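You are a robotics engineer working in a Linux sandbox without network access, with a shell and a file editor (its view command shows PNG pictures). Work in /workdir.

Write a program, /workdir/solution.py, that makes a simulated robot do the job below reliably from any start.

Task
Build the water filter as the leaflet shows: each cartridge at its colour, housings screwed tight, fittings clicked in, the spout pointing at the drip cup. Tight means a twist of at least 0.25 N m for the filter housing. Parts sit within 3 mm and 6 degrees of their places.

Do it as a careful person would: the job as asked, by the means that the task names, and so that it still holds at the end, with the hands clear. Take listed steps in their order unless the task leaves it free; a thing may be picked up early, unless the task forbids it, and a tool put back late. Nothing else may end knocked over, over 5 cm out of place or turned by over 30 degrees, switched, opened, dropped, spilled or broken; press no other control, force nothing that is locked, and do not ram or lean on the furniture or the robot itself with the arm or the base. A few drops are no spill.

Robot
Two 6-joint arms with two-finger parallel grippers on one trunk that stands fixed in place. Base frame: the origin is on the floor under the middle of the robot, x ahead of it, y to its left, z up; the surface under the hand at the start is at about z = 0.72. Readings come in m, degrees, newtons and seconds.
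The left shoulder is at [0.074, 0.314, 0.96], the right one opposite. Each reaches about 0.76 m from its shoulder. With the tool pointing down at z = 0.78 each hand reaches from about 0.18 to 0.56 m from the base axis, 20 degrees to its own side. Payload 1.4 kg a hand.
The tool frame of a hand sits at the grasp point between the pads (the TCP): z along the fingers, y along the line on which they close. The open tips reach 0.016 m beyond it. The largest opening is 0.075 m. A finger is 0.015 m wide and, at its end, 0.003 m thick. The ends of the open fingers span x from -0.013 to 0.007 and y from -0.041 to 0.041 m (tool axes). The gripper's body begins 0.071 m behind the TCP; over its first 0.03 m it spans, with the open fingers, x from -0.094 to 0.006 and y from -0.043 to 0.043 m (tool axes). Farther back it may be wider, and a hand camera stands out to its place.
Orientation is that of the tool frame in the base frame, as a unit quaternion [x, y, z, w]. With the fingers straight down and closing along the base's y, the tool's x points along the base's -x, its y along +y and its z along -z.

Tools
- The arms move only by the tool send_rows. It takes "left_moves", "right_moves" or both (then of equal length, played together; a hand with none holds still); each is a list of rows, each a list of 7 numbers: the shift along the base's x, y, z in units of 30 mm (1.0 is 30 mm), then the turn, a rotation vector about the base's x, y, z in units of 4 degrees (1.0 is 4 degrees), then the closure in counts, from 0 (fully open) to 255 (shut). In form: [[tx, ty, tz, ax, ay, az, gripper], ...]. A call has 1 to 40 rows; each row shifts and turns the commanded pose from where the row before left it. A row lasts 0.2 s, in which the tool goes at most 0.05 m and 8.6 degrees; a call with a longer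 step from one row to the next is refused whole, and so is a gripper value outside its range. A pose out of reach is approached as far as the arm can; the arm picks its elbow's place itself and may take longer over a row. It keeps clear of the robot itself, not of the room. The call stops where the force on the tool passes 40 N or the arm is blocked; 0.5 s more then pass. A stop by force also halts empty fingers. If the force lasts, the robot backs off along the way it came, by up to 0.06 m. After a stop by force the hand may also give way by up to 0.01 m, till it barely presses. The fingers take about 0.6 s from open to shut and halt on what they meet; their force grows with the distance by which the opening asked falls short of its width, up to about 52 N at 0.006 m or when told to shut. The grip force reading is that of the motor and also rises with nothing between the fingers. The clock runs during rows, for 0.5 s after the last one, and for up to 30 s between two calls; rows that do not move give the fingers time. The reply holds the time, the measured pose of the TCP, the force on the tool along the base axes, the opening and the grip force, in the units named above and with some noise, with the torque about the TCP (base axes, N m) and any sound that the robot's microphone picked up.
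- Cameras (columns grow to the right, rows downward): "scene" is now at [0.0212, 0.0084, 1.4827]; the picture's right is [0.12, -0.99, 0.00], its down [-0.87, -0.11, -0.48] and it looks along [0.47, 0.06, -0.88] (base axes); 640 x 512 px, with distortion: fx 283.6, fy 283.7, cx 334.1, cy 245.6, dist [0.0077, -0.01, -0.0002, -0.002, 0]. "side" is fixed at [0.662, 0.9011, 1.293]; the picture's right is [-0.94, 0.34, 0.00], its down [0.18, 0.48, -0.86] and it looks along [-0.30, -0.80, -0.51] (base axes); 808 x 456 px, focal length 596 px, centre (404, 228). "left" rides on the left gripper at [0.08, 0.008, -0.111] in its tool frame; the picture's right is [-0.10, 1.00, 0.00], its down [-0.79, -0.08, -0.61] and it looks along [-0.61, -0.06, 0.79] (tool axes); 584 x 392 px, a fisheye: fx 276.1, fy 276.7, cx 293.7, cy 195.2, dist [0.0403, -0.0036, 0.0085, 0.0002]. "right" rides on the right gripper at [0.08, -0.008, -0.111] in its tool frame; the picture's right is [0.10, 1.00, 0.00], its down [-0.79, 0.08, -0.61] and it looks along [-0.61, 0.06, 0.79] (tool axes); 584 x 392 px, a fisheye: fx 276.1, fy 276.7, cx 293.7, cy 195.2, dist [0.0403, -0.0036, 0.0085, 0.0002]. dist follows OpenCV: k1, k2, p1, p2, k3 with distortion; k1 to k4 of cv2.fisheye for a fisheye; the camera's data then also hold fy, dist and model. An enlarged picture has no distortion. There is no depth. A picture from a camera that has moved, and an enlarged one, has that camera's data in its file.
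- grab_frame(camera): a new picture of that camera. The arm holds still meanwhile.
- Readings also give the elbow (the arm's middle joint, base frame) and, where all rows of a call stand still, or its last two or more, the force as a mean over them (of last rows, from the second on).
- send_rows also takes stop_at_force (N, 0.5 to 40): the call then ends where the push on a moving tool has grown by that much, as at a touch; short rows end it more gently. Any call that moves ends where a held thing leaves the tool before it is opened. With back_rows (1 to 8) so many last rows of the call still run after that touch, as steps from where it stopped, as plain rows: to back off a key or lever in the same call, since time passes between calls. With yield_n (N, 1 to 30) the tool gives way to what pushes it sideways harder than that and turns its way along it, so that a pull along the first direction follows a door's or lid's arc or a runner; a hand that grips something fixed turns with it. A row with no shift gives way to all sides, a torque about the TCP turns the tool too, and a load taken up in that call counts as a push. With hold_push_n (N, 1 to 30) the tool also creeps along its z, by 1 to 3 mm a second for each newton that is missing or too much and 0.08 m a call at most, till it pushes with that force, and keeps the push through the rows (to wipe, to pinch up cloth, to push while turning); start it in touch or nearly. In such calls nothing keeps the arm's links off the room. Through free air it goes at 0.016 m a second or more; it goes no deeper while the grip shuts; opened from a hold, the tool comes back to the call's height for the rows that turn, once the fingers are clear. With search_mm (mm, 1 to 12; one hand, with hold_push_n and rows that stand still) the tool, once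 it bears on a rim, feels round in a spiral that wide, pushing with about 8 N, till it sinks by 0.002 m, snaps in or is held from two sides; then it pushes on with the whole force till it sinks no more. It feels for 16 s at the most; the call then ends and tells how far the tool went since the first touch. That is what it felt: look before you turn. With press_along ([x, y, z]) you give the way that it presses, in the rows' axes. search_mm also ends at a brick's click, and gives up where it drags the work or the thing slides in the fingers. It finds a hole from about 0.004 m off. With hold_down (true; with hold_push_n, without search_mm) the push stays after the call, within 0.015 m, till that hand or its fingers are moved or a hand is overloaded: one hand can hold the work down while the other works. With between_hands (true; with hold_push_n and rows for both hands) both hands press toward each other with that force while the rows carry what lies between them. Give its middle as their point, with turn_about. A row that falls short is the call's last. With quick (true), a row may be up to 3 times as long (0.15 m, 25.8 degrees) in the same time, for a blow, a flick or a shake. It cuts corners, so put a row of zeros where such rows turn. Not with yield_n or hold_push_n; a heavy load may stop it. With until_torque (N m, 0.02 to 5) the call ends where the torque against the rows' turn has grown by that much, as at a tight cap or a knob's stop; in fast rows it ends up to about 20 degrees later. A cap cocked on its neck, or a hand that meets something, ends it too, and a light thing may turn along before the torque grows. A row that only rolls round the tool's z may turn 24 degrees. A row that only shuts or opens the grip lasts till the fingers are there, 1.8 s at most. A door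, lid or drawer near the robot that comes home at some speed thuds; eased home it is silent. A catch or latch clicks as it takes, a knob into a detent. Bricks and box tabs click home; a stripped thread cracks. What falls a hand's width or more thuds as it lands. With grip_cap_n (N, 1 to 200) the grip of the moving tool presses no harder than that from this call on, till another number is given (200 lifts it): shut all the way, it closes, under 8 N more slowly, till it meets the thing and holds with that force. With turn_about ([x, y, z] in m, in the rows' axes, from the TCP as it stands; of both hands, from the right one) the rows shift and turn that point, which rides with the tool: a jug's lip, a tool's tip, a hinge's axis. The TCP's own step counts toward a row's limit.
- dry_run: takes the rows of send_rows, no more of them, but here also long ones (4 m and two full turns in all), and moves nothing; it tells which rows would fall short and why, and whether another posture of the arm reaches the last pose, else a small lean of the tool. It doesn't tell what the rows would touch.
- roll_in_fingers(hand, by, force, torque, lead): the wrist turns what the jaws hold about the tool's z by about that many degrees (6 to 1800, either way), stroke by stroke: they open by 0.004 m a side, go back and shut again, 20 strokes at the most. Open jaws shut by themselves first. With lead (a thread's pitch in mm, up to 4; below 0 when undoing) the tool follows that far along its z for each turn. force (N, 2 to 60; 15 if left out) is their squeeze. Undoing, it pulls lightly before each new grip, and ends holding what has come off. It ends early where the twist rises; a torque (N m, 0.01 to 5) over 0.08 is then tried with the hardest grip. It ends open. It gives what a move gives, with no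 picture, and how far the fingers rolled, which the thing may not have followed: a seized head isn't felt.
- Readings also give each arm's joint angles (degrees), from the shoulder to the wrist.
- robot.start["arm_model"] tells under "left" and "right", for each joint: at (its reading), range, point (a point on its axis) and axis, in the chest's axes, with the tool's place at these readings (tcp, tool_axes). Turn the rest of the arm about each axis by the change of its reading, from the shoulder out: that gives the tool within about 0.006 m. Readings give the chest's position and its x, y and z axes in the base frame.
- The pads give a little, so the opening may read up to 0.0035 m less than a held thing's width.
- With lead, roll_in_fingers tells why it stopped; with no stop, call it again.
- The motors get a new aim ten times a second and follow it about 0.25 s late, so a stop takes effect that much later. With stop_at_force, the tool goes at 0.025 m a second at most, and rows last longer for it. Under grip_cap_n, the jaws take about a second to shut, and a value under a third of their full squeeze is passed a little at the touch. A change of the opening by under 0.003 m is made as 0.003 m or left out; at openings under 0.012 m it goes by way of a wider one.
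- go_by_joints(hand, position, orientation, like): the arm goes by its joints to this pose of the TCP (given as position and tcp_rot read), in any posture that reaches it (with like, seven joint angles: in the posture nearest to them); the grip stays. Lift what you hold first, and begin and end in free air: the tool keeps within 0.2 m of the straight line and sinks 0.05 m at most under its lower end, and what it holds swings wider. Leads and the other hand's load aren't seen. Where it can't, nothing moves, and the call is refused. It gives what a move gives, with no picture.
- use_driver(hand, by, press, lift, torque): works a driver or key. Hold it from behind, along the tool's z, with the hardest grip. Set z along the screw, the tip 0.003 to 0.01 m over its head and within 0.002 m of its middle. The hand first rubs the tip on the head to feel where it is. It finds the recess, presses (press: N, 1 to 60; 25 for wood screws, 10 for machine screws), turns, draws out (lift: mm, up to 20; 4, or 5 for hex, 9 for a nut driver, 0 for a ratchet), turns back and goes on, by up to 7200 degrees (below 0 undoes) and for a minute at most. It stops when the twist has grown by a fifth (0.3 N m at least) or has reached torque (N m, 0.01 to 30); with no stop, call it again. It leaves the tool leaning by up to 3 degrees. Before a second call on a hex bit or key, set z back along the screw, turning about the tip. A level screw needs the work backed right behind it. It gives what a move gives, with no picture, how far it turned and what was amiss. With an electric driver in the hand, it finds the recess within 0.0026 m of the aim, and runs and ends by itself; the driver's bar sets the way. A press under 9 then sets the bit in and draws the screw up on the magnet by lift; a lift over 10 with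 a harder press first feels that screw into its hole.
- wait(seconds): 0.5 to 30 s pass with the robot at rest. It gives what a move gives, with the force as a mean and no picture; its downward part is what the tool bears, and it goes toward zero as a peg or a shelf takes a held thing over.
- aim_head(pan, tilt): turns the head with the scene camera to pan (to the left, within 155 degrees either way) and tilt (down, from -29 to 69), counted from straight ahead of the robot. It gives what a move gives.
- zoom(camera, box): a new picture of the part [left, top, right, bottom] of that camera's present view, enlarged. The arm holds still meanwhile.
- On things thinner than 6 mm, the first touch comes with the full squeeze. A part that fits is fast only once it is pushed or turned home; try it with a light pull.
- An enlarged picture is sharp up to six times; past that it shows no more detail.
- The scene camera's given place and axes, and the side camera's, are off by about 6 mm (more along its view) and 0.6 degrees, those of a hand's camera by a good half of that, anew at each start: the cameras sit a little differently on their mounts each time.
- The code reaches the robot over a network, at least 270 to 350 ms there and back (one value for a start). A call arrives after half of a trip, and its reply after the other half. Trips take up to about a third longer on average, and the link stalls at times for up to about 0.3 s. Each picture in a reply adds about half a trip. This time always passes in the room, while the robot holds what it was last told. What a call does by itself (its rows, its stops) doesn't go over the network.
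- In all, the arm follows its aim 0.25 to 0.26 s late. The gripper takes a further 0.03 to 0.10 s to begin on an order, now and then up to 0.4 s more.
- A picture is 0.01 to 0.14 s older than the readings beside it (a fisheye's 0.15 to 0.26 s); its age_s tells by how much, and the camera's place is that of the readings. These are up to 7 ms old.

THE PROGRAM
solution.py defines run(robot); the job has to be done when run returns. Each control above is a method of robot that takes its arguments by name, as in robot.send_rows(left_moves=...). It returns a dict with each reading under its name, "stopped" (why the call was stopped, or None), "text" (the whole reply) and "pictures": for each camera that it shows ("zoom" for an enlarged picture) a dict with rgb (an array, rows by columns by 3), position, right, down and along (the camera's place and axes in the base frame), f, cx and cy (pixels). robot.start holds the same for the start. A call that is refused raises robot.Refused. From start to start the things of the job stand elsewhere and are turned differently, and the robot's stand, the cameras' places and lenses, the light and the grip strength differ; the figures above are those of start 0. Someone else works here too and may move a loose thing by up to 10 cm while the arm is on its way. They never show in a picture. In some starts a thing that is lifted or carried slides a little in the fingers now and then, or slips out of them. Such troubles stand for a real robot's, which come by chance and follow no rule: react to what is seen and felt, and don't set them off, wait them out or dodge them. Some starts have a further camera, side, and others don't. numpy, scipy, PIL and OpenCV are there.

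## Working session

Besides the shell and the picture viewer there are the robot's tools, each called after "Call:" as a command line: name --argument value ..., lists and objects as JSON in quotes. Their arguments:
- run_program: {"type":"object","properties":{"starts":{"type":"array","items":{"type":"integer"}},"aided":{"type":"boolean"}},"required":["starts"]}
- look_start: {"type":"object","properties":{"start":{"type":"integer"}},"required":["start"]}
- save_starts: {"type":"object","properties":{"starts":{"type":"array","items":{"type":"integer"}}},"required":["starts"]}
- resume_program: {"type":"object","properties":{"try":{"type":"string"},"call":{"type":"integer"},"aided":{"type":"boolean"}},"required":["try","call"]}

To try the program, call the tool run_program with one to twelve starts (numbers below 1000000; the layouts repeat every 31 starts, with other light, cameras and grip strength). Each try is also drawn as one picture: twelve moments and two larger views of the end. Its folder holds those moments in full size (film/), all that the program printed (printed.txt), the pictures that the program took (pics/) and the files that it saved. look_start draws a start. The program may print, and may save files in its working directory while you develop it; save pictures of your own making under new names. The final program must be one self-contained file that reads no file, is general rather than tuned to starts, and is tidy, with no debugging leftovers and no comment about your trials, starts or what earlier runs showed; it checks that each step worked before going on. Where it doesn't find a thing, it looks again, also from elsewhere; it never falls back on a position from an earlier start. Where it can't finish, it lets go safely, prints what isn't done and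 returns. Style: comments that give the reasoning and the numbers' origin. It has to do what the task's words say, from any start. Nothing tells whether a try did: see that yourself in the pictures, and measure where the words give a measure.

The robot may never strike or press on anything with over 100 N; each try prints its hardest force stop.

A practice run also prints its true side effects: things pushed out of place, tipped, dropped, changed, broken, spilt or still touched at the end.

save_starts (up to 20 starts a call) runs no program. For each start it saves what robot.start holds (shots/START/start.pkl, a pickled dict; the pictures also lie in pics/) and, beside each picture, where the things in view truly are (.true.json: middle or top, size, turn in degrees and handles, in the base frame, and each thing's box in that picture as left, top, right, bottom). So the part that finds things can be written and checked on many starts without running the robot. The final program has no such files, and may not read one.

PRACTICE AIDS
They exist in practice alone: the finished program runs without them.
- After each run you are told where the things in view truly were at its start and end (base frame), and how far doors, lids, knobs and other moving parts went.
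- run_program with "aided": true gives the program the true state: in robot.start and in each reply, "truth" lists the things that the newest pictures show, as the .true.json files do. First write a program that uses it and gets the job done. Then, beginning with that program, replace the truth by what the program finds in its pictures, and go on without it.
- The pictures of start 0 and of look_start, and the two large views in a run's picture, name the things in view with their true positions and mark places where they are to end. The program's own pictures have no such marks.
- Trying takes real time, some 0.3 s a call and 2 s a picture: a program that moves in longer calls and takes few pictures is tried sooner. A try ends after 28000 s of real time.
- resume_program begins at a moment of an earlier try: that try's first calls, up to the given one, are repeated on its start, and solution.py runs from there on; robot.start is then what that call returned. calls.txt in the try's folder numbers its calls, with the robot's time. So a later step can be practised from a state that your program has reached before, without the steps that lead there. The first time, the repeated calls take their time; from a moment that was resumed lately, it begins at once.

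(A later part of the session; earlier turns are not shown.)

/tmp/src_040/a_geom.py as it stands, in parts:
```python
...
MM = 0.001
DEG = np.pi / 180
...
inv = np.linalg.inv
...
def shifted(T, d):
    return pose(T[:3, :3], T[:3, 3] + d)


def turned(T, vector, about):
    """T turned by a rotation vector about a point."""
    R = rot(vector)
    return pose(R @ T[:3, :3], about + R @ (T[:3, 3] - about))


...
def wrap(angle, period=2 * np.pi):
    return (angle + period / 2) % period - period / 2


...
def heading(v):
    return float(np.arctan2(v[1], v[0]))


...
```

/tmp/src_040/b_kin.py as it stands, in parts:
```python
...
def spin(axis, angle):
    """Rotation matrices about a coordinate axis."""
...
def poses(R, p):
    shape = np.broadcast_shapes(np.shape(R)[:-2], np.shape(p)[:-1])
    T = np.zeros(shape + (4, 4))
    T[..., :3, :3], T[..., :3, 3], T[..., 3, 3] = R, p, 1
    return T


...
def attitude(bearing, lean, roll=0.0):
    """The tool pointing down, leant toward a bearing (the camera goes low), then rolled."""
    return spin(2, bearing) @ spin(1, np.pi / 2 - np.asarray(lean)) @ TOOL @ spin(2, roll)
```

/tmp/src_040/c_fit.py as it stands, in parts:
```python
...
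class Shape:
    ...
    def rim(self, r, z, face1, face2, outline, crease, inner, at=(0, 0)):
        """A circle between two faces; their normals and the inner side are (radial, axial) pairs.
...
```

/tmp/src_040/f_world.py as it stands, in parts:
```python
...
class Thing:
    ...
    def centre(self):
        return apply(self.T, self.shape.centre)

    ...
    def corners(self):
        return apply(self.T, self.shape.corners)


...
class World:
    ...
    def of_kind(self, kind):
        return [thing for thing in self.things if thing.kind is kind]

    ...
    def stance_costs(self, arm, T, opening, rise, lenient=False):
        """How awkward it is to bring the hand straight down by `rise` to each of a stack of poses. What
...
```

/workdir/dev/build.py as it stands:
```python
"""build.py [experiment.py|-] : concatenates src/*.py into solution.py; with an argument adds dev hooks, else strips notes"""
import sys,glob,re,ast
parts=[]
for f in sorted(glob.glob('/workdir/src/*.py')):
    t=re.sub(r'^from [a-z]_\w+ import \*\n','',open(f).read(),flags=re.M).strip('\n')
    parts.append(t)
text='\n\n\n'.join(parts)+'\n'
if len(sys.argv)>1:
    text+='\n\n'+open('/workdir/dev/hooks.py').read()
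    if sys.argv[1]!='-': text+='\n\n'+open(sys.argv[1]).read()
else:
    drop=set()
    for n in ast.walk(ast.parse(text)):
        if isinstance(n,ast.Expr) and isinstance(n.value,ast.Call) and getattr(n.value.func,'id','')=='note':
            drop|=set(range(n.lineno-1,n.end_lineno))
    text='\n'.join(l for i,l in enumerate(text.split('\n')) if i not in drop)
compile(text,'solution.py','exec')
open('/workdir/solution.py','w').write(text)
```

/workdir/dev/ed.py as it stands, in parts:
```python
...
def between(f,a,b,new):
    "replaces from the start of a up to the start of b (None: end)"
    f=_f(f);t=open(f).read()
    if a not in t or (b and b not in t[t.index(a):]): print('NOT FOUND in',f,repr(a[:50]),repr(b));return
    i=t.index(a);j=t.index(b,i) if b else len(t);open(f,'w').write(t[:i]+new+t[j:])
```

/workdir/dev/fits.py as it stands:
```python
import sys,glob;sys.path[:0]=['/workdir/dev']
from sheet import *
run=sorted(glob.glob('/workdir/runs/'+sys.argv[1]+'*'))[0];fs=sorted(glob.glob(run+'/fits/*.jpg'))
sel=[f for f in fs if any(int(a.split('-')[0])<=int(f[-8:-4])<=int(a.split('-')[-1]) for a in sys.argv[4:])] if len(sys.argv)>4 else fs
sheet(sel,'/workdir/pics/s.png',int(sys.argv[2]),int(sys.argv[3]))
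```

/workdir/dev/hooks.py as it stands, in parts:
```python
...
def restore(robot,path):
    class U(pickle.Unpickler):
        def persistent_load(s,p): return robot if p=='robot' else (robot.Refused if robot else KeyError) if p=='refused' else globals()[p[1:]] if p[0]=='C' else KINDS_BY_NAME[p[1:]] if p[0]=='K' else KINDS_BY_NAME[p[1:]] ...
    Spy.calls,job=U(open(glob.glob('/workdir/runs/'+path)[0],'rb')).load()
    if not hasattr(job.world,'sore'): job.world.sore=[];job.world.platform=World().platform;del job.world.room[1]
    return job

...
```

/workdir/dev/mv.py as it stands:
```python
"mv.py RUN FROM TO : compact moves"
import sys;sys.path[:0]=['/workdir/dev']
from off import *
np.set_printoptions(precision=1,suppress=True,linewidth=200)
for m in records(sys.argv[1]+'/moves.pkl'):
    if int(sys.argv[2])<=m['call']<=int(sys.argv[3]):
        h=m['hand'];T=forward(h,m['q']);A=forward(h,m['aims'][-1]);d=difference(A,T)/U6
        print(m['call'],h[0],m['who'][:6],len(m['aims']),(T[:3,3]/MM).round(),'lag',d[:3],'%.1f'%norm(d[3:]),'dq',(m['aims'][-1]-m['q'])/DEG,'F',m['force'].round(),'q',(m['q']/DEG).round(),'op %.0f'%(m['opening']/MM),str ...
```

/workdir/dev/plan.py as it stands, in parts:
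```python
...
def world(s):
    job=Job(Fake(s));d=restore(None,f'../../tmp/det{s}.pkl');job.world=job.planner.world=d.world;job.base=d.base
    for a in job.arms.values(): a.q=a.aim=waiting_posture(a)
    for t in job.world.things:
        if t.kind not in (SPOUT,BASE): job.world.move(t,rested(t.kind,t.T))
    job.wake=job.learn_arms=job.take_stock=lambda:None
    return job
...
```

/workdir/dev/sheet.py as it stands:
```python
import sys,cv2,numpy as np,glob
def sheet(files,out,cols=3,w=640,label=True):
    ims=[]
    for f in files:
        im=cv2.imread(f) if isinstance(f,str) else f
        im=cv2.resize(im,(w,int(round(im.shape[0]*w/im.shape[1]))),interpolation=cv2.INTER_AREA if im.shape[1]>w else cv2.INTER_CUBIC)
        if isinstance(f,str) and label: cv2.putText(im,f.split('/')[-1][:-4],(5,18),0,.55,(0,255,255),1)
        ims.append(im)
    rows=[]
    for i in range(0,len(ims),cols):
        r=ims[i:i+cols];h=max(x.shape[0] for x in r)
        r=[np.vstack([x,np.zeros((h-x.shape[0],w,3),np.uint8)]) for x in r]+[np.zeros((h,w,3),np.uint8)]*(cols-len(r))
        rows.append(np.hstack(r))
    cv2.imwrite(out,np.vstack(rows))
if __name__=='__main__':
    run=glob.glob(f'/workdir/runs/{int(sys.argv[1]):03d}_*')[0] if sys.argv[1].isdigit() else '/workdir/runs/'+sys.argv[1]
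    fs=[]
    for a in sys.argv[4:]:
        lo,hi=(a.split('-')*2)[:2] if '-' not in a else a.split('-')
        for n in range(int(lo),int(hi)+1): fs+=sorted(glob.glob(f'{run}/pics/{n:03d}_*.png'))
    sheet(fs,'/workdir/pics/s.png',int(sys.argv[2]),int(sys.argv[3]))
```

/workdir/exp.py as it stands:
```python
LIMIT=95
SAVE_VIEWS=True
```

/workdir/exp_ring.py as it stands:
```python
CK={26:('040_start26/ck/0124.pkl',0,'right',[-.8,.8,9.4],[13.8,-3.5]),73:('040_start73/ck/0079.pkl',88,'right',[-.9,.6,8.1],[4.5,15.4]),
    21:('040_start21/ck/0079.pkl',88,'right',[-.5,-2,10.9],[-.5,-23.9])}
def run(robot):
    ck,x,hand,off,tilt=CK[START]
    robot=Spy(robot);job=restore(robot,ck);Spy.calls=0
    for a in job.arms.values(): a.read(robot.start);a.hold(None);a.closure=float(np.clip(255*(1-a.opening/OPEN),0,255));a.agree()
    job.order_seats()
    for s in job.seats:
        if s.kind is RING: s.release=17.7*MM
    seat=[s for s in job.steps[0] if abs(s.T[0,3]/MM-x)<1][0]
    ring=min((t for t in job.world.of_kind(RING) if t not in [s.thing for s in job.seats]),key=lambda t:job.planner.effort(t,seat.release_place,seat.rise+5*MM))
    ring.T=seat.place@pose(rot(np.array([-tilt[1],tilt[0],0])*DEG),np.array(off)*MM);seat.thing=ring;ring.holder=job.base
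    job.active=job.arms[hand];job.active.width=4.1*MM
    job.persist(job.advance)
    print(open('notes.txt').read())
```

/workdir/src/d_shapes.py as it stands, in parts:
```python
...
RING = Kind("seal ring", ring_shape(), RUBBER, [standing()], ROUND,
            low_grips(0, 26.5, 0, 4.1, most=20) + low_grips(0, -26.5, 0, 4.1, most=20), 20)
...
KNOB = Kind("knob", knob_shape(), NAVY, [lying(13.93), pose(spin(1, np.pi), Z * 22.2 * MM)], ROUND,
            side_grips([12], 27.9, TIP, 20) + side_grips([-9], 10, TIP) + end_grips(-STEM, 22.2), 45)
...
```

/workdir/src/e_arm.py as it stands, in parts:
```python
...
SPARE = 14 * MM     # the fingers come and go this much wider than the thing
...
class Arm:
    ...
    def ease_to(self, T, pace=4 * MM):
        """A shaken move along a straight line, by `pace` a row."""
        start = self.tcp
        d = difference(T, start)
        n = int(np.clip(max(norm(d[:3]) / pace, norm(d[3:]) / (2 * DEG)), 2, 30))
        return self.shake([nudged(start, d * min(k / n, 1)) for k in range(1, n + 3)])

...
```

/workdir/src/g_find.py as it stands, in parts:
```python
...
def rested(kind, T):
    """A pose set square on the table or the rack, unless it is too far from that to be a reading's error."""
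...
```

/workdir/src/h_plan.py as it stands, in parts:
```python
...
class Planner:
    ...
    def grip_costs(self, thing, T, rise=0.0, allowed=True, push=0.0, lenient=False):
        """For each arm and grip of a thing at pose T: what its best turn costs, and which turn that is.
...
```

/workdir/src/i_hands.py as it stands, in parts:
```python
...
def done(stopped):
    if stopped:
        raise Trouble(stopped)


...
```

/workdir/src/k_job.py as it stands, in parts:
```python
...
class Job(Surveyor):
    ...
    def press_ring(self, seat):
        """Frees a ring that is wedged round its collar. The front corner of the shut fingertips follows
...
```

Call:
resume_program --try "040_start21" --call 101

```text
start 21: the program ran to its end; ended at 329 s after 62 calls; force stops 2, the hardest at 40 N; side effects: none; picture: runs/043_start21/film.png
truly, at the start (base frame, m): water filter base middle [0.459, -0.012, 0.75], turned -86.0 degrees; seal ring middle [0.316, 0.113, 0.734], turned -100.0 degrees; sediment cartridge middle [0.381, 0.21, 0.777], turned -169.0 degrees; spacer disc middle [0.422, -0.395, 0.725], turned 18.0 degrees; seal ring middle [0.301, 0.026, 0.734], turned -100.0 degrees; carbon cartridge middle [0.469, 0.175, 0.777], turned 178.0 degrees; spacer disc middle [0.299, -0.374, 0.725], turned 36.0 degrees; seal ring middle [0.286, -0.061, 0.734], turned -100.0 degrees; ceramic cartridge middle [0.524, 0.193, 0.777], turned -83.0 degrees; spacer disc middle [0.656, -0.269, 0.725], turned -6.0 degrees; drip cup middle [0.316, -0.168, 0.73], turned -86.0 degrees; drip grid middle [0.258, 0.209, 0.733], turned -85.0 degrees; filter housing middle [0.319, 0.269, 0.748], turned -90.0 degrees; filter housing middle [0.409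, 0.363, 0.748], turned 135.0 degrees; filter housing middle [0.615, 0.315, 0.748], turned 8.0 degrees; inlet nipple middle [0.233, -0.228, 0.73], turned -103.0 degrees
truly, at the end (base frame, m): water filter base middle [0.459, -0.012, 0.75], turned -86.0 degrees; seal ring middle [0.316, 0.113, 0.734], turned -100.0 degrees; sediment cartridge middle [0.381, 0.21, 0.777], turned -169.0 degrees; spacer disc middle [0.422, -0.395, 0.725], turned 18.0 degrees; seal ring middle [0.301, 0.026, 0.734], turned -100.0 degrees; carbon cartridge middle [0.469, 0.175, 0.777], turned 178.0 degrees; spacer disc middle [0.299, -0.374, 0.725], turned 36.0 degrees; seal ring middle [0.496, -0.098, 0.758], turned 34.0 degrees; ceramic cartridge middle [0.524, 0.193, 0.777], turned -83.0 degrees; spacer disc middle [0.656, -0.269, 0.725], turned -6.0 degrees; drip cup middle [0.316, -0.168, 0.73], turned -86.0 degrees; drip grid middle [0.258, 0.209, 0.733], turned -85.0 degrees; filter housing middle [0.319, 0.269, 0.748], turned -90.0 degrees; filter housing middle [0.409, 0.363, 0.748], turned 135.0 degrees; filter housing middle [0.615, 0.315, 0.748], turned 8.0 degrees; inlet nipple middle [0.233, -0.228, 0.73], turned -103.0 degrees
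pose is now the measured one [[0.0, 0.02, 0.0]] {"left joints allow a turn about the tool's z of": [10.0, -60.0], 'stops so far': '1, the hardest at 40 N'}
#20 242s TROUBLE advance stopped in row 6 (left hand): the force on the tool passed its limit at 40 N (the readings are from after the stop); the commanded pose is now the measured one
#21 242s held sup 0.83 n 94 sh 0.70 [ 0.16  0.92  0.46  0.3  -0.41 -0.08]
#24 248s held sup 0.85 n 96 sh 0.71 [-0.    0.   -0.05 -0.05 -0.22  0.01]
#25 252s land [0.03 0.38 0.22]
#26 254s REPLY stopped in row 6 (left hand): the force on the tool passed its limit at 40 N (the readings are from after the stop); the commanded pose is now the measured one [[0.05, -0.15, -0.01]] {"left joints allow a turn about the tool's z of": [30.0, -60.0], 'stops so far': '2, the hardest at 40 N'}
#27 255s TROUBLE advance stopped in row 6 (left hand): the force on the tool passed its limit at 40 N (the readings are from after the stop); the commanded pose is now the measured one
#28 255s held sup 0.71 n 96 sh 0.71 [ 0.08 -0.15 -0.14  0.04 -0.08  0.02]
#32 267s held sup 0.84 n 96 sh 0.71 [ 0.05  0.   -0.11  0.21 -0.03  0.02]
#33 271s land [-0.75 -0.67 -1.5 ]
#37 279s loose sup 0.87 n 138 sh 1.00 [ 1.94  0.73 -1.45 -0.07  0.34 -0.01] 0.87 []
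#37 279s stops seal ring 8 5.01 9 -9999
#37 279s target True [ 0.5  -0.1   0.77] 12 26
#37 279s PLAN seal ring 3.51 left 5 3
#40 282s loose sup 0.88 n 135 sh 1.00 [-0.2  -0.05  0.06  0.35 -0.09 -0.  ] 1.0 []
#41 286s land [-0.86 -0.71  0.28]
#42 290s down [1.25 0.54 0.47]
#43 292s grip 3.2 21.0 [ 1.18  0.57  0.52 -0.01 -0.15 -0.13]
#45 295s held sup 0.84 n 103 sh 0.75 [-2.69 -2.79  0.22  0.11  0.6  -0.18]
#48 303s held sup 0.88 n 102 sh 0.74 [-0.03  0.07 -0.15  0.16  0.01  0.01]
#49 303s base sup 0.93 n 219 sh 0.40 [ 0.05 -0.18 -1.34  0.01 -0.22  0.08]
#50 307s land [ 0.3  -0.24  3.9 ]
#51 310s land [ 0.85 -0.35 -1.81]
#52 313s land [ 1.06  0.72 -1.47]
#54 317s land [ 1.23 -1.43  3.07]
#55 317s held sup 0.81 n 103 sh 0.75 [-0.    0.02 -0.3   0.21 -0.04  0.03]
#56 317s base sup 0.90 n 218 sh 0.41 [-0.39  0.08  0.4   0.02  0.01 -0.01]
#58 323s held sup 0.76 n 72 sh 0.53 [-0.    0.36 -2.15 -2.33 -4.99  0.46]
#59 323s base sup 0.90 n 213 sh 0.41 [0.89 0.84 0.03 0.03 0.02 0.08]
#59 323s hook [-1.63 -0.18] [-0.55 -0.53] [ 9.31 -5.65] 14.36 12.23 [ 8.58  8.25 13.16]
#62 329s base sup 0.91 n 216 sh 0.40 [-0.19 -0.56  0.29  0.    0.01 -0.13]
#62 329s seated seal ring 0.96 45 [ 0.62  1.08 -0.01] [0.47 0.41] -0.0
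```

```bash
cd /workdir && ./n 043_start21 0 22 | cut -c1-170; python3 dev/fits.py 043_start21 3 420 6 11 16 21 28 59 2>&1 | tail -1; ls runs/043_start21/fits
```

```text
#2 CHECKPOINT install seal ring 88 cpu 1
#2 PLAN seal ring 0.44 left 5 4
#7 loose 0.90 n 111 [-0.1 -0.4 0.5 0.1 -1.5 0.2] 1.0 []
#8 land [-0.5 0.8 -5.2]
#9 land [-0.5 -1.3 1.2]
#10 down [-0.2 0.1 1]
#11 grip 2.9 21.0 [0.1 -0.3 1.2 -0.2 -0.2 -0.1]
#13 held 0.89 n 95 [-0.1 1.6 0.1 1.4 -1.8 0.5]
#17 held 0.90 n 96 [0 0.1 0 0 -0.2 0]
#18 land [0.5 0.1 0.7]
#19 REPLY stopped in row 6 (left hand): the force on the tool passed its limit at 40 N 
#20 TROUBLE advance stopped in row 6 (left hand): the force on the tool passed its limit at 40 N 
#21 held 0.83 n 94 [0.2 0.9 0.5 0.3 -0.4 -0.1]
0007.jpg
0013.jpg
0017.jpg
0021.jpg
0024.jpg
0028.jpg
0032.jpg
0037.jpg
0040.jpg
0045.jpg
0048.jpg
0049.jpg
0055.jpg
0056.jpg
0058.jpg
0059.jpg
0062.jpg
```

```bash
cd /workdir && python3 dev/fits.py 043_start21 3 480 13 17 21 32 37 58 2>&1 | tail -1; python3 dev/mv.py 043_start21 17 27 | cut -c1-220
```

```text
18 l shake 12 [283. 376. 756.] lag [-0.   0.3  0.3] 0.2 dq [-0.  -0.2  0.1 -0.1  0.1 -0. ] F [ 0.  0. -0.] q [ 31.  20.  51.  24. -31. 102.] op 3 
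20 l shake 12 [281. 377. 739.] lag [ 1.5 -1.1 -0.4] 0.9 dq [-0.2 -0.2  0.6 -1.2 -0.3 -0. ] F [-0.  1.  0.] q [ 31.  24.  51.  21. -31. 102.] op 3 the force on the too
22 l shake 13 [282. 377. 774.] lag [-0.3  0.6  1.5] 0.2 dq [ 0.2 -0.4  0.   0.3 -0.1  0.2] F [ 0.  1. -1.] q [ 31.  16.  50.  30. -30. 102.] op 3 
23 l follow 8 [268. 450. 778.] lag [2.4 1.4 2. ] 1.2 dq [ 0.2 -0.5  0.3 -0.9 -0.6 -0.4] F [ 4.  5. -4.] q [ 47.  14.  53.  18. -31.  79.] op 3 
25 l shake 13 [269. 451. 757.] lag [0.1 0.1 0.6] 0.1 dq [ 0.  -0.2  0.1 -0.  -0.  -0. ] F [ 0.  1. -1.] q [ 47.  19.  53.  12. -31.  79.] op 3 
27 l shake 12 [266. 448. 741.] lag [ 2.7  2.9 -1.1] 0.9 dq [ 0.2  0.4 -0.1 -1.2 -0.2  0. ] F [0. 1. 1.] q [ 47.  22.  54.   9. -31.  79.] op 3 the force on the too
```

View /workdir/pics/s.png

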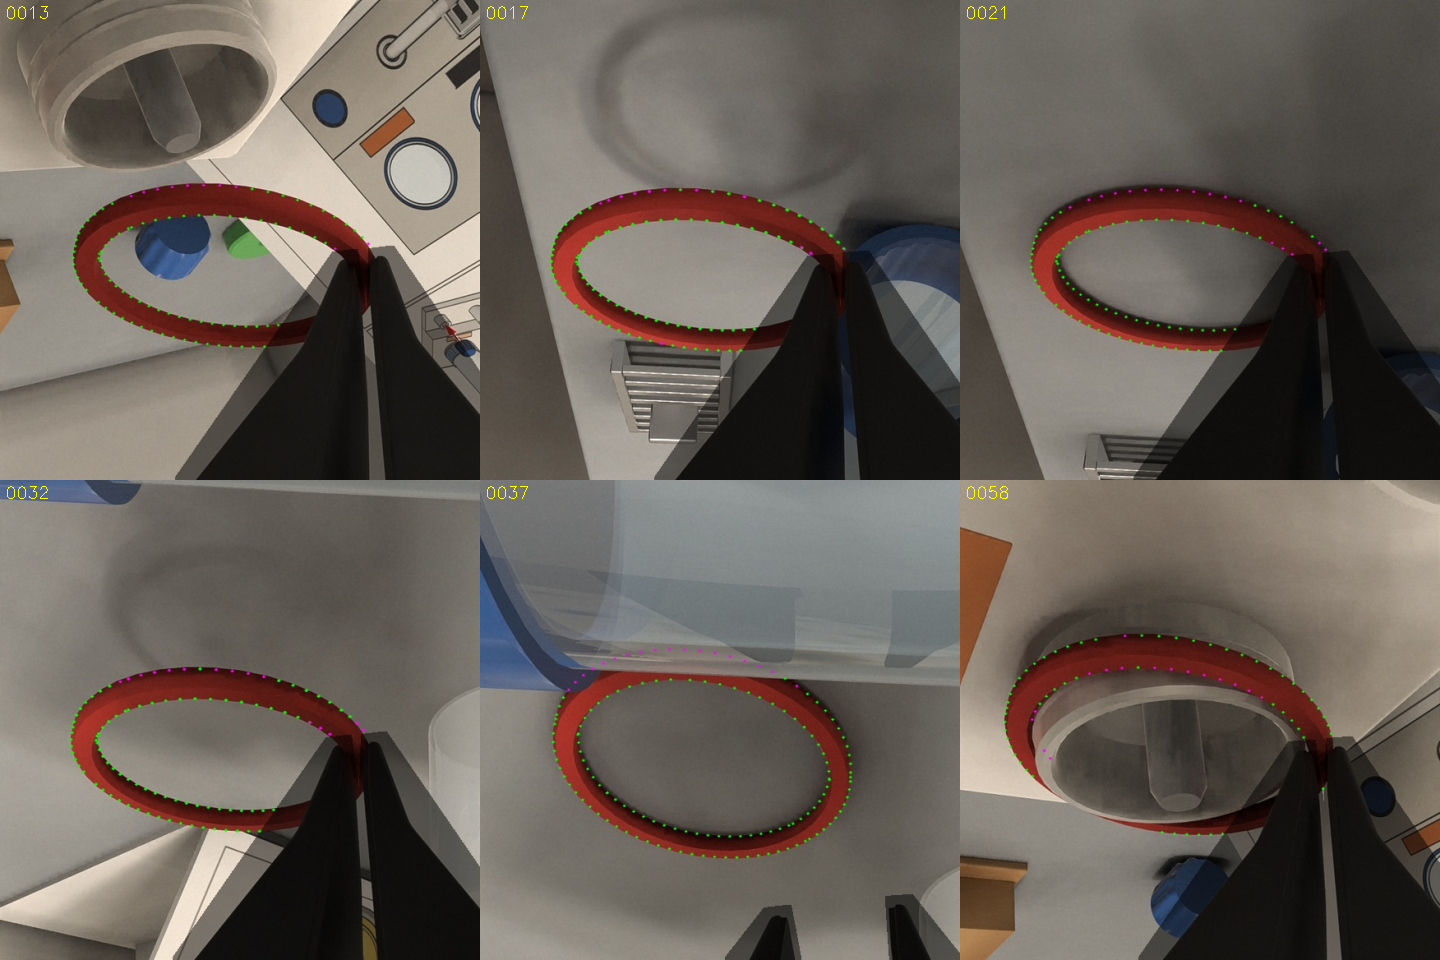

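```bash
cd /workdir && grep -n "def rested" -A14 src/g_find.py && ./e <<'E'
between('k','''    def press_ring(self, seat):''','''            costs = {arm: self.world.stance_costs(arm, goal(25, 9)''','''    def press_ring(self, seat):
        """Frees a ring that is wedged round its collar. A corner of the shut fingertips follows the
        collar's wall (radius 23 mm) down onto the ring's high side, stepping out past the rim."""
        def goal(radius, up):
            R = attitude(ways + turns, leans)
            corner = np.array([5.5, 0, 16]) + np.outer(np.sign(turns), 3.2 * Y)
            place = spin(2, ways) @ X * radius + Z * up - np.einsum("nij,nj->ni", R, corner)
            return poses(R, seat.place[:3, 3] + place * MM)

        ring, arm = seat.thing, self.active
        if (ring.T - seat.place)[2, 3] > seat.proud or not arm:
            aside, turns, leans = (v.ravel() * DEG for v in np.meshgrid(range(-45, 46, 15), range(-90, 91, 45), [0, 10]))
            ways, ring.T = heading(-ring.T[:3, 2]) + aside, seat.place
''')
sub('k','arm.hand, aside[k] / DEG, leans[k] / DEG)','arm.hand, aside[k] / DEG, turns[k] / DEG, leans[k] / DEG)')
sub('i','''        """Leaves the held thing on the table. The aim lies 2 mm deep, so that it surely touches."""''','''        """Leaves the held thing on the table. The aim lies 2 mm deep, so that it surely touches; not so
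        for a ring, where the fingertips would."""''')
sub('i','''        done(arm.ease_to(shifted(T @ inv(arm.in_hand), Z * -2 * MM)))
''','''        stopped = arm.ease_to(shifted(T @ inv(arm.in_hand), Z * (1 if thing.kind is RING else -2) * MM))
        done(stopped if not arm.held or (arm.tcp @ arm.in_hand - T)[2, 3] > 4 * MM else None)
''')
E
python3 dev/build.py exp_ring.py; sed -n '/def press_ring/,/def install/p' src/k_job.py
```

```text
96:def rested(kind, T):
97-    """A pose set square on the table or the rack, unless it is too far from that to be a reading's error."""
98-    for rest in kind.rests:
99-        axis, centre = T[:3, 2], apply(T, kind.shape.centre)
100-        square = unit(axis * [1, 1, 0]) * norm(rest[:2, 2]) + Z * rest[2, 2]
101-        if axis @ square > np.cos(6 * DEG):
102-            level = turned(T, swing(axis, square), centre)
103-            for height in TABLE + rest[2, 3] + np.array([0, RACK_TOP]) * MM:
104-                if abs(height - level[2, 3]) < 5.5 * MM:
105-                    return shifted(level, Z * (height - level[2, 3]))
106-    return T
107-
108-
109-def about_centre(shape, T, shift, turn):
110-    """Covariance of a pose whose shape may have shifted, and turned about its middle."""
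    def press_ring(self, seat):
        """Frees a ring that is wedged round its collar. A corner of the shut fingertips follows the
        collar's wall (radius 23 mm) down onto the ring's high side, stepping out past the rim."""
        def goal(radius, up):
            R = attitude(ways + turns, leans)
            corner = np.array([5.5, 0, 16]) + np.outer(np.sign(turns), 3.2 * Y)
            place = spin(2, ways) @ X * radius + Z * up - np.einsum("nij,nj->ni", R, corner)
            return poses(R, seat.place[:3, 3] + place * MM)

        ring, arm = seat.thing, self.active
        if (ring.T - seat.place)[2, 3] > seat.proud or not arm:
            aside, turns, leans = (v.ravel() * DEG for v in np.meshgrid(range(-45, 46, 15), range(-90, 91, 45), [0, 10]))
            ways, ring.T = heading(-ring.T[:3, 2]) + aside, seat.place
            costs = {arm: self.world.stance_costs(arm, goal(25, 9), SPARE - 2 * MM, 35 * MM, True) + 3 * aside ** 2
                     + leans + self.planner.whim * self.draw.random(len(aside)) for arm in self.arms.values()}
            arm = min(costs, key=lambda arm: costs[arm].min())
            k = np.argmin(costs[arm])
            note("press", costs[arm][k], arm.hand, aside[k] / DEG, turns[k] / DEG, leans[k] / DEG)
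            self.hover(arm, goal(25, 9)[k], 40 * MM, 0)
            for up in (35, 27):
                self.see_holder(arm, self.frame(arm, ring, disc_round(ring.centre, 0.08)), self.base)
                self.settle(arm, goal(24.3, up)[k], TIP, 1.3 * MM)
            path = polyline(18, (24.3, 27), (24.3, 17), (25.3, 14), (23.5, 8))
            done(arm.shake([goal(*point)[k] for point in path]))
            note("pressed", (apply(arm.tcp, TIP) - apply(goal(23.5, 8)[k], TIP)) / MM)
            self.rise_clear(arm)
        seat.done = self.sits(arm, seat, seat.proud)
        if not seat.done:
            raise Trouble("it is wedged on its collar")

    def install(self, seat):
```

```bash
cd /workdir && ./e <<'E'
sub('f','opening[live] - closing)','np.maximum(opening[live] - closing, 0))')
sub('k','goal(25, 9), SPARE - 2 * MM, 35 * MM, True)','goal(25, 9), 0, 35 * MM, True)')
E
python3 dev/build.py exp_ring.py
```

```text
(no output)
```

Call:
resume_program --try "040_start73" --call 101

```text
start 73: the program ran to its end; ended at 257 s after 26 calls; force stops 0; side effects: none; picture: runs/044_start73/film.png
truly, at the start (base frame, m): water filter base middle [0.463, 0.017, 0.75], turned -90.0 degrees; seal ring middle [0.321, 0.141, 0.734], turned -99.0 degrees; sediment cartridge middle [0.394, 0.23, 0.777], turned -38.0 degrees; spacer disc middle [0.405, -0.195, 0.725], turned -79.0 degrees; seal ring middle [0.306, 0.054, 0.734], turned -99.0 degrees; carbon cartridge middle [0.514, 0.249, 0.777], turned 21.0 degrees; spacer disc middle [0.508, -0.215, 0.725], turned -167.0 degrees; seal ring middle [0.292, -0.033, 0.734], turned -99.0 degrees; ceramic cartridge middle [0.584, 0.264, 0.777], turned 152.0 degrees; spacer disc middle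 [0.561, -0.304, 0.725], turned 168.0 degrees; drip cup middle [0.307, -0.162, 0.73], turned -92.0 degrees; drip grid middle [0.305, 0.255, 0.733], turned 178.0 degrees; filter housing middle [0.334, 0.381, 0.748], turned -158.0 degrees; filter housing middle [0.479, 0.38, 0.748], turned -130.0 degrees; filter housing middle [0.628, 0.362, 0.748], turned -40.0 degrees; inlet nipple middle [0.517, -0.303, 0.732], turned -120.0 degrees
truly, at the end (base frame, m): water filter base middle [0.463, 0.017, 0.75], turned -90.0 degrees; seal ring middle [0.32, 0.139, 0.734], turned -99.0 degrees; sediment cartridge middle [0.394, 0.23, 0.777], turned -38.0 degrees; spacer disc middle [0.405, -0.195, 0.725], turned -79.0 degrees; seal ring middle [0.306, 0.052, 0.734], turned -99.0 degrees; carbon cartridge middle [0.514, 0.249, 0.777], turned 21.0 degrees; spacer disc middle [0.508, -0.215, 0.725], turned -167.0 degrees; seal ring middle [0.493, -0.07, 0.758], turned 45.0 degrees; ceramic cartridge middle [0.584, 0.264, 0.777], turned 152.0 degrees; spacer disc middle [0.561, -0.304, 0.725], turned 168.0 degrees; drip cup middle [0.307, -0.162, 0.73], turned -92.0 degrees; drip grid middle [0.305, 0.255, 0.733], turned 178.0 degrees; filter housing middle [0.334, 0.381, 0.748], turned -158.0 degrees; filter housing middle [0.479, 0.38, 0.748], turned -130.0 degrees; filter housing middle [0.628, 0.362, 0.748], turned -40.0 degrees; inlet nipple middle [0.517, -0.303, 0.732], turned -120.0 degrees
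#2 200s CHECKPOINT install seal ring 88 cpu 1
#2 200s press 0.77 right 0.0 -45.0 0.0
#5 204s base sup 0.83 n 119 sh 0.23 [ 0.08 -0.92 -0.6  -0.09 -0.04 -0.07]
#6 208s land [ 0.94 -0.34  0.14]
#7 208s base sup 0.77 n 112 sh 0.22 [ 0.24  0.95 -0.23  0.02 -0.    0.03]
#8 212s land [-0.18 -2.05 -2.72]
#9 214s land [-2.53 -0.49 -2.3 ]
#10 217s land [-0.89 -0.09  1.94]
#12 221s land [-0.79  0.69  1.68]
#13 227s pressed [0.58 1.79 2.31]
#15 230s base sup 0.92 n 146 sh 0.29 [-0.25  0.05  0.35  0.02 -0.14  0.04]
#15 230s seated seal ring 0.9 108 [-0.65  0.3   8.05] [ 11.45 -11.21] 1.17
#15 230s TROUBLE advance it is wedged on its collar
#15 230s press 1.31 right 0.0 90.0 10.0
#18 234s base sup 0.93 n 178 sh 0.38 [ 0.85 -0.13  0.03 -0.05  0.02 -0.12]
#19 238s land [ 0.95 -0.14  3.6 ]
#20 241s land [-0.37  0.94 -2.52]
#21 244s land [0.88 0.38 0.01]
#22 244s base sup 0.89 n 177 sh 0.38 [ 0.48  0.04  0.17  0.04 -0.05  0.01]
#23 247s land [ 0.46 -0.09 -0.  ]
#24 253s pressed [1.23 1.45 6.08]
#26 256s base sup 0.94 n 202 sh 0.43 [-0.6   0.91  0.   -0.05  0.01  0.04]
#26 256s seated seal ring 0.95 43 [-0.92 -0.67 -1.19] [-0.18 -0.29] -0.0
```

Call:
resume_program --try "040_start26" --call 144

```text
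start 26: the program ran to its end; ended at 330 s after 17 calls; force stops 0; side effects: none; picture: runs/045_start26/film.png
truly, at the start (base frame, m): water filter base middle [0.443, 0.01, 0.75], turned -91.0 degrees; seal ring middle [0.271, 0.11, 0.734], turned -90.0 degrees; sediment cartridge middle [0.335, 0.224, 0.777], turned 180.0 degrees; spacer disc middle [0.518, -0.198, 0.725], turned -82.0 degrees; seal ring middle [0.271, 0.022, 0.734], turned -90.0 degrees; carbon cartridge middle [0.475, 0.208, 0.777], turned -107.0 degrees; spacer disc middle [0.603, -0.369, 0.725], turned 83.0 degrees; seal ring middle [0.27, -0.066, 0.734], turned -90.0 degrees; ceramic cartridge middle [0.548, 0.215, 0.777], turned -1.0 degrees; spacer disc middle [0.613, -0.296, 0.725], turned -109.0 degrees; drip cup middle [0.272, -0.185, 0.73], turned -90.0 degrees; drip grid middle [0.303, 0.339, 0.733], turned -167.0 degrees; filter housing middle [0.411, 0.399, 0.748], turned -20.0 degrees; filter housing middle [0.426, 0.295, 0.785], turned -111.0 degrees; filter housing middle [0.57, 0.376, 0.748], turned 103.0 degrees; inlet nipple middle [0.323, -0.385, 0.73], turned 114.0 degrees
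truly, at the end (base frame, m): water filter base middle [0.443, 0.01, 0.75], turned -91.0 degrees; seal ring middle [0.474, 0.098, 0.758], turned 159.0 degrees; sediment cartridge middle [0.335, 0.224, 0.777], turned 180.0 degrees; spacer disc middle [0.518, -0.198, 0.725], turned -82.0 degrees; seal ring middle [0.471, -0.079, 0.758], turned 45.0 degrees; carbon cartridge middle [0.475, 0.208, 0.777], turned -107.0 degrees; spacer disc middle [0.603, -0.369, 0.725], turned 83.0 degrees; seal ring middle [0.473, 0.01, 0.758], turned -171.0 degrees; ceramic cartridge middle [0.548, 0.215, 0.777], turned -1.0 degrees; spacer disc middle [0.613, -0.296, 0.725], turned -109.0 degrees; drip cup middle [0.272, -0.185, 0.73], turned -90.0 degrees; drip grid middle [0.303, 0.339, 0.733], turned -167.0 degrees; filter housing middle [0.411, 0.399, 0.748], turned -20.0 degrees; filter housing middle [0.426, 0.295, 0.785], turned -111.0 degrees; filter housing middle [0.57, 0.376, 0.748], turned 103.0 degrees; inlet nipple middle [0.323, -0.385, 0.73], turned 114.0 degrees
#2 293s CHECKPOINT install seal ring 0 cpu 1
#2 293s press 0.98 left 0.0 0.0 0.0
#7 303s base sup 0.86 n 227 sh 0.41 [ 0.99 -1.08 -1.06 -0.03 -0.14  0.05]
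#8 307s land [-0.51 -0.34 -0.68]
#9 307s base sup 0.82 n 222 sh 0.40 [-0.23 -0.28  0.2  -0.02 -0.04 -0.03]
#10 310s land [-0.33 -1.89 -0.5 ]
#11 313s land [-0.9   0.33 -1.63]
#12 316s land [0.8  1.36 1.36]
#14 320s land [-0.02  0.02 -2.45]
#15 325s pressed [ 4.54 -2.16  8.68]
#17 329s base sup 0.84 n 317 sh 0.58 [ 0.24  0.26  0.28 -0.03  0.05  0.05]
#17 329s seated seal ring 0.88 40 [-0.96 -0.2  -0.84] [ 2.59 -1.55] 0.02
```

```bash
cd /workdir && python3 dev/build.py exp.py && cat > dev/x34.py <<'E'
import sys;sys.path[:0]=['/workdir/dev']
from off import *
np.set_printoptions(precision=2,suppress=True,linewidth=200)
for ck in ('040_start25/ck/0686.pkl','040_start48/ck/0779.pkl'):
    job=restore(None,ck);w=job.world;w.sore=[]
    k=w.of_kind(KNOB)[0];seat=[x for x in job.seats if x.kind is KNOB][0]
    print(ck,k.centre,k.T[:3,2],'wall',w.room[1].corners.max(0)[1])
    for d in ((0,180,-20,20,160,200) if '25' in ck else (None,)):
      for dy in (0,-.003,.003):
        T0=k.T.copy()
        if d is not None: c=k.centre;k.T=rested(KNOB,turned(k.T,Z*wrap(d*DEG-heading(k.T[:3,2])),c));k.T=shifted(k.T,np.r_[[.4,-.464+dy]-k.centre[:2],0])
        else: k.T=shifted(k.T,X*dy)
        s=job.planner.grip_costs(k,k.T,.04)[0];l=job.planner.grip_costs(k,k.T,.04,lenient=True)[0]
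        print('  ',d,dy,'strict',np.isfinite(s).sum(),s.min().round(1),'lenient',np.isfinite(l).sum(),l.min().round(1),np.unravel_index(l.argmin(),l.shape)[1])
        k.T=T0
E
python3 dev/x34.py
```

```text
040_start25/ck/0686.pkl [ 0.4  -0.47  0.73] [-0.07  1.    0.  ] wall -0.4778478787744835
   0 0 strict 0 inf lenient 3 3.2 34
   0 -0.003 strict 0 inf lenient 1 5.0 37
   0 0.003 strict 1 2.7 lenient 3 1.7 34
   180 0 strict 1 2.3 lenient 5 2.7 21
   180 -0.003 strict 0 inf lenient 1 4.4 36
   180 0.003 strict 2 1.8 lenient 5 1.4 20
   -20 0 strict 1 1.4 lenient 3 2.0 34
   -20 -0.003 strict 1 1.7 lenient 2 1.9 34
   -20 0.003 strict 1 1.6 lenient 3 1.6 35
   20 0 strict 0 inf lenient 0 inf 0
   20 -0.003 strict 0 inf lenient 0 inf 0
   20 0.003 strict 0 inf lenient 1 4.7 13
   160 0 strict 0 inf lenient 1 9.9 36
   160 -0.003 strict 0 inf lenient 0 inf 0
   160 0.003 strict 0 inf lenient 3 3.8 21
   200 0 strict 2 1.5 lenient 3 1.3 20
   200 -0.003 strict 2 1.6 lenient 3 2.4 20
   200 0.003 strict 2 1.7 lenient 3 1.1 19
040_start48/ck/0779.pkl [ 0.57 -0.25  0.73] [-0.24 -0.97  0.  ] wall -0.4904693342331338
   None 0 strict 0 inf lenient 5 2.3 22
   None -0.003 strict 0 inf lenient 5 2.1 21
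   None 0.003 strict 0 inf lenient 4 2.5 21
```

```bash
cd /workdir && rm -rf /tmp/src_046 && cp -r src /tmp/src_046 && python3 dev/build.py exp.py && df -h /workdir | tail -1 && du -sh runs
```

```text
/dev/vda        252G   12G   71G  14% /
9.4G	runs
```

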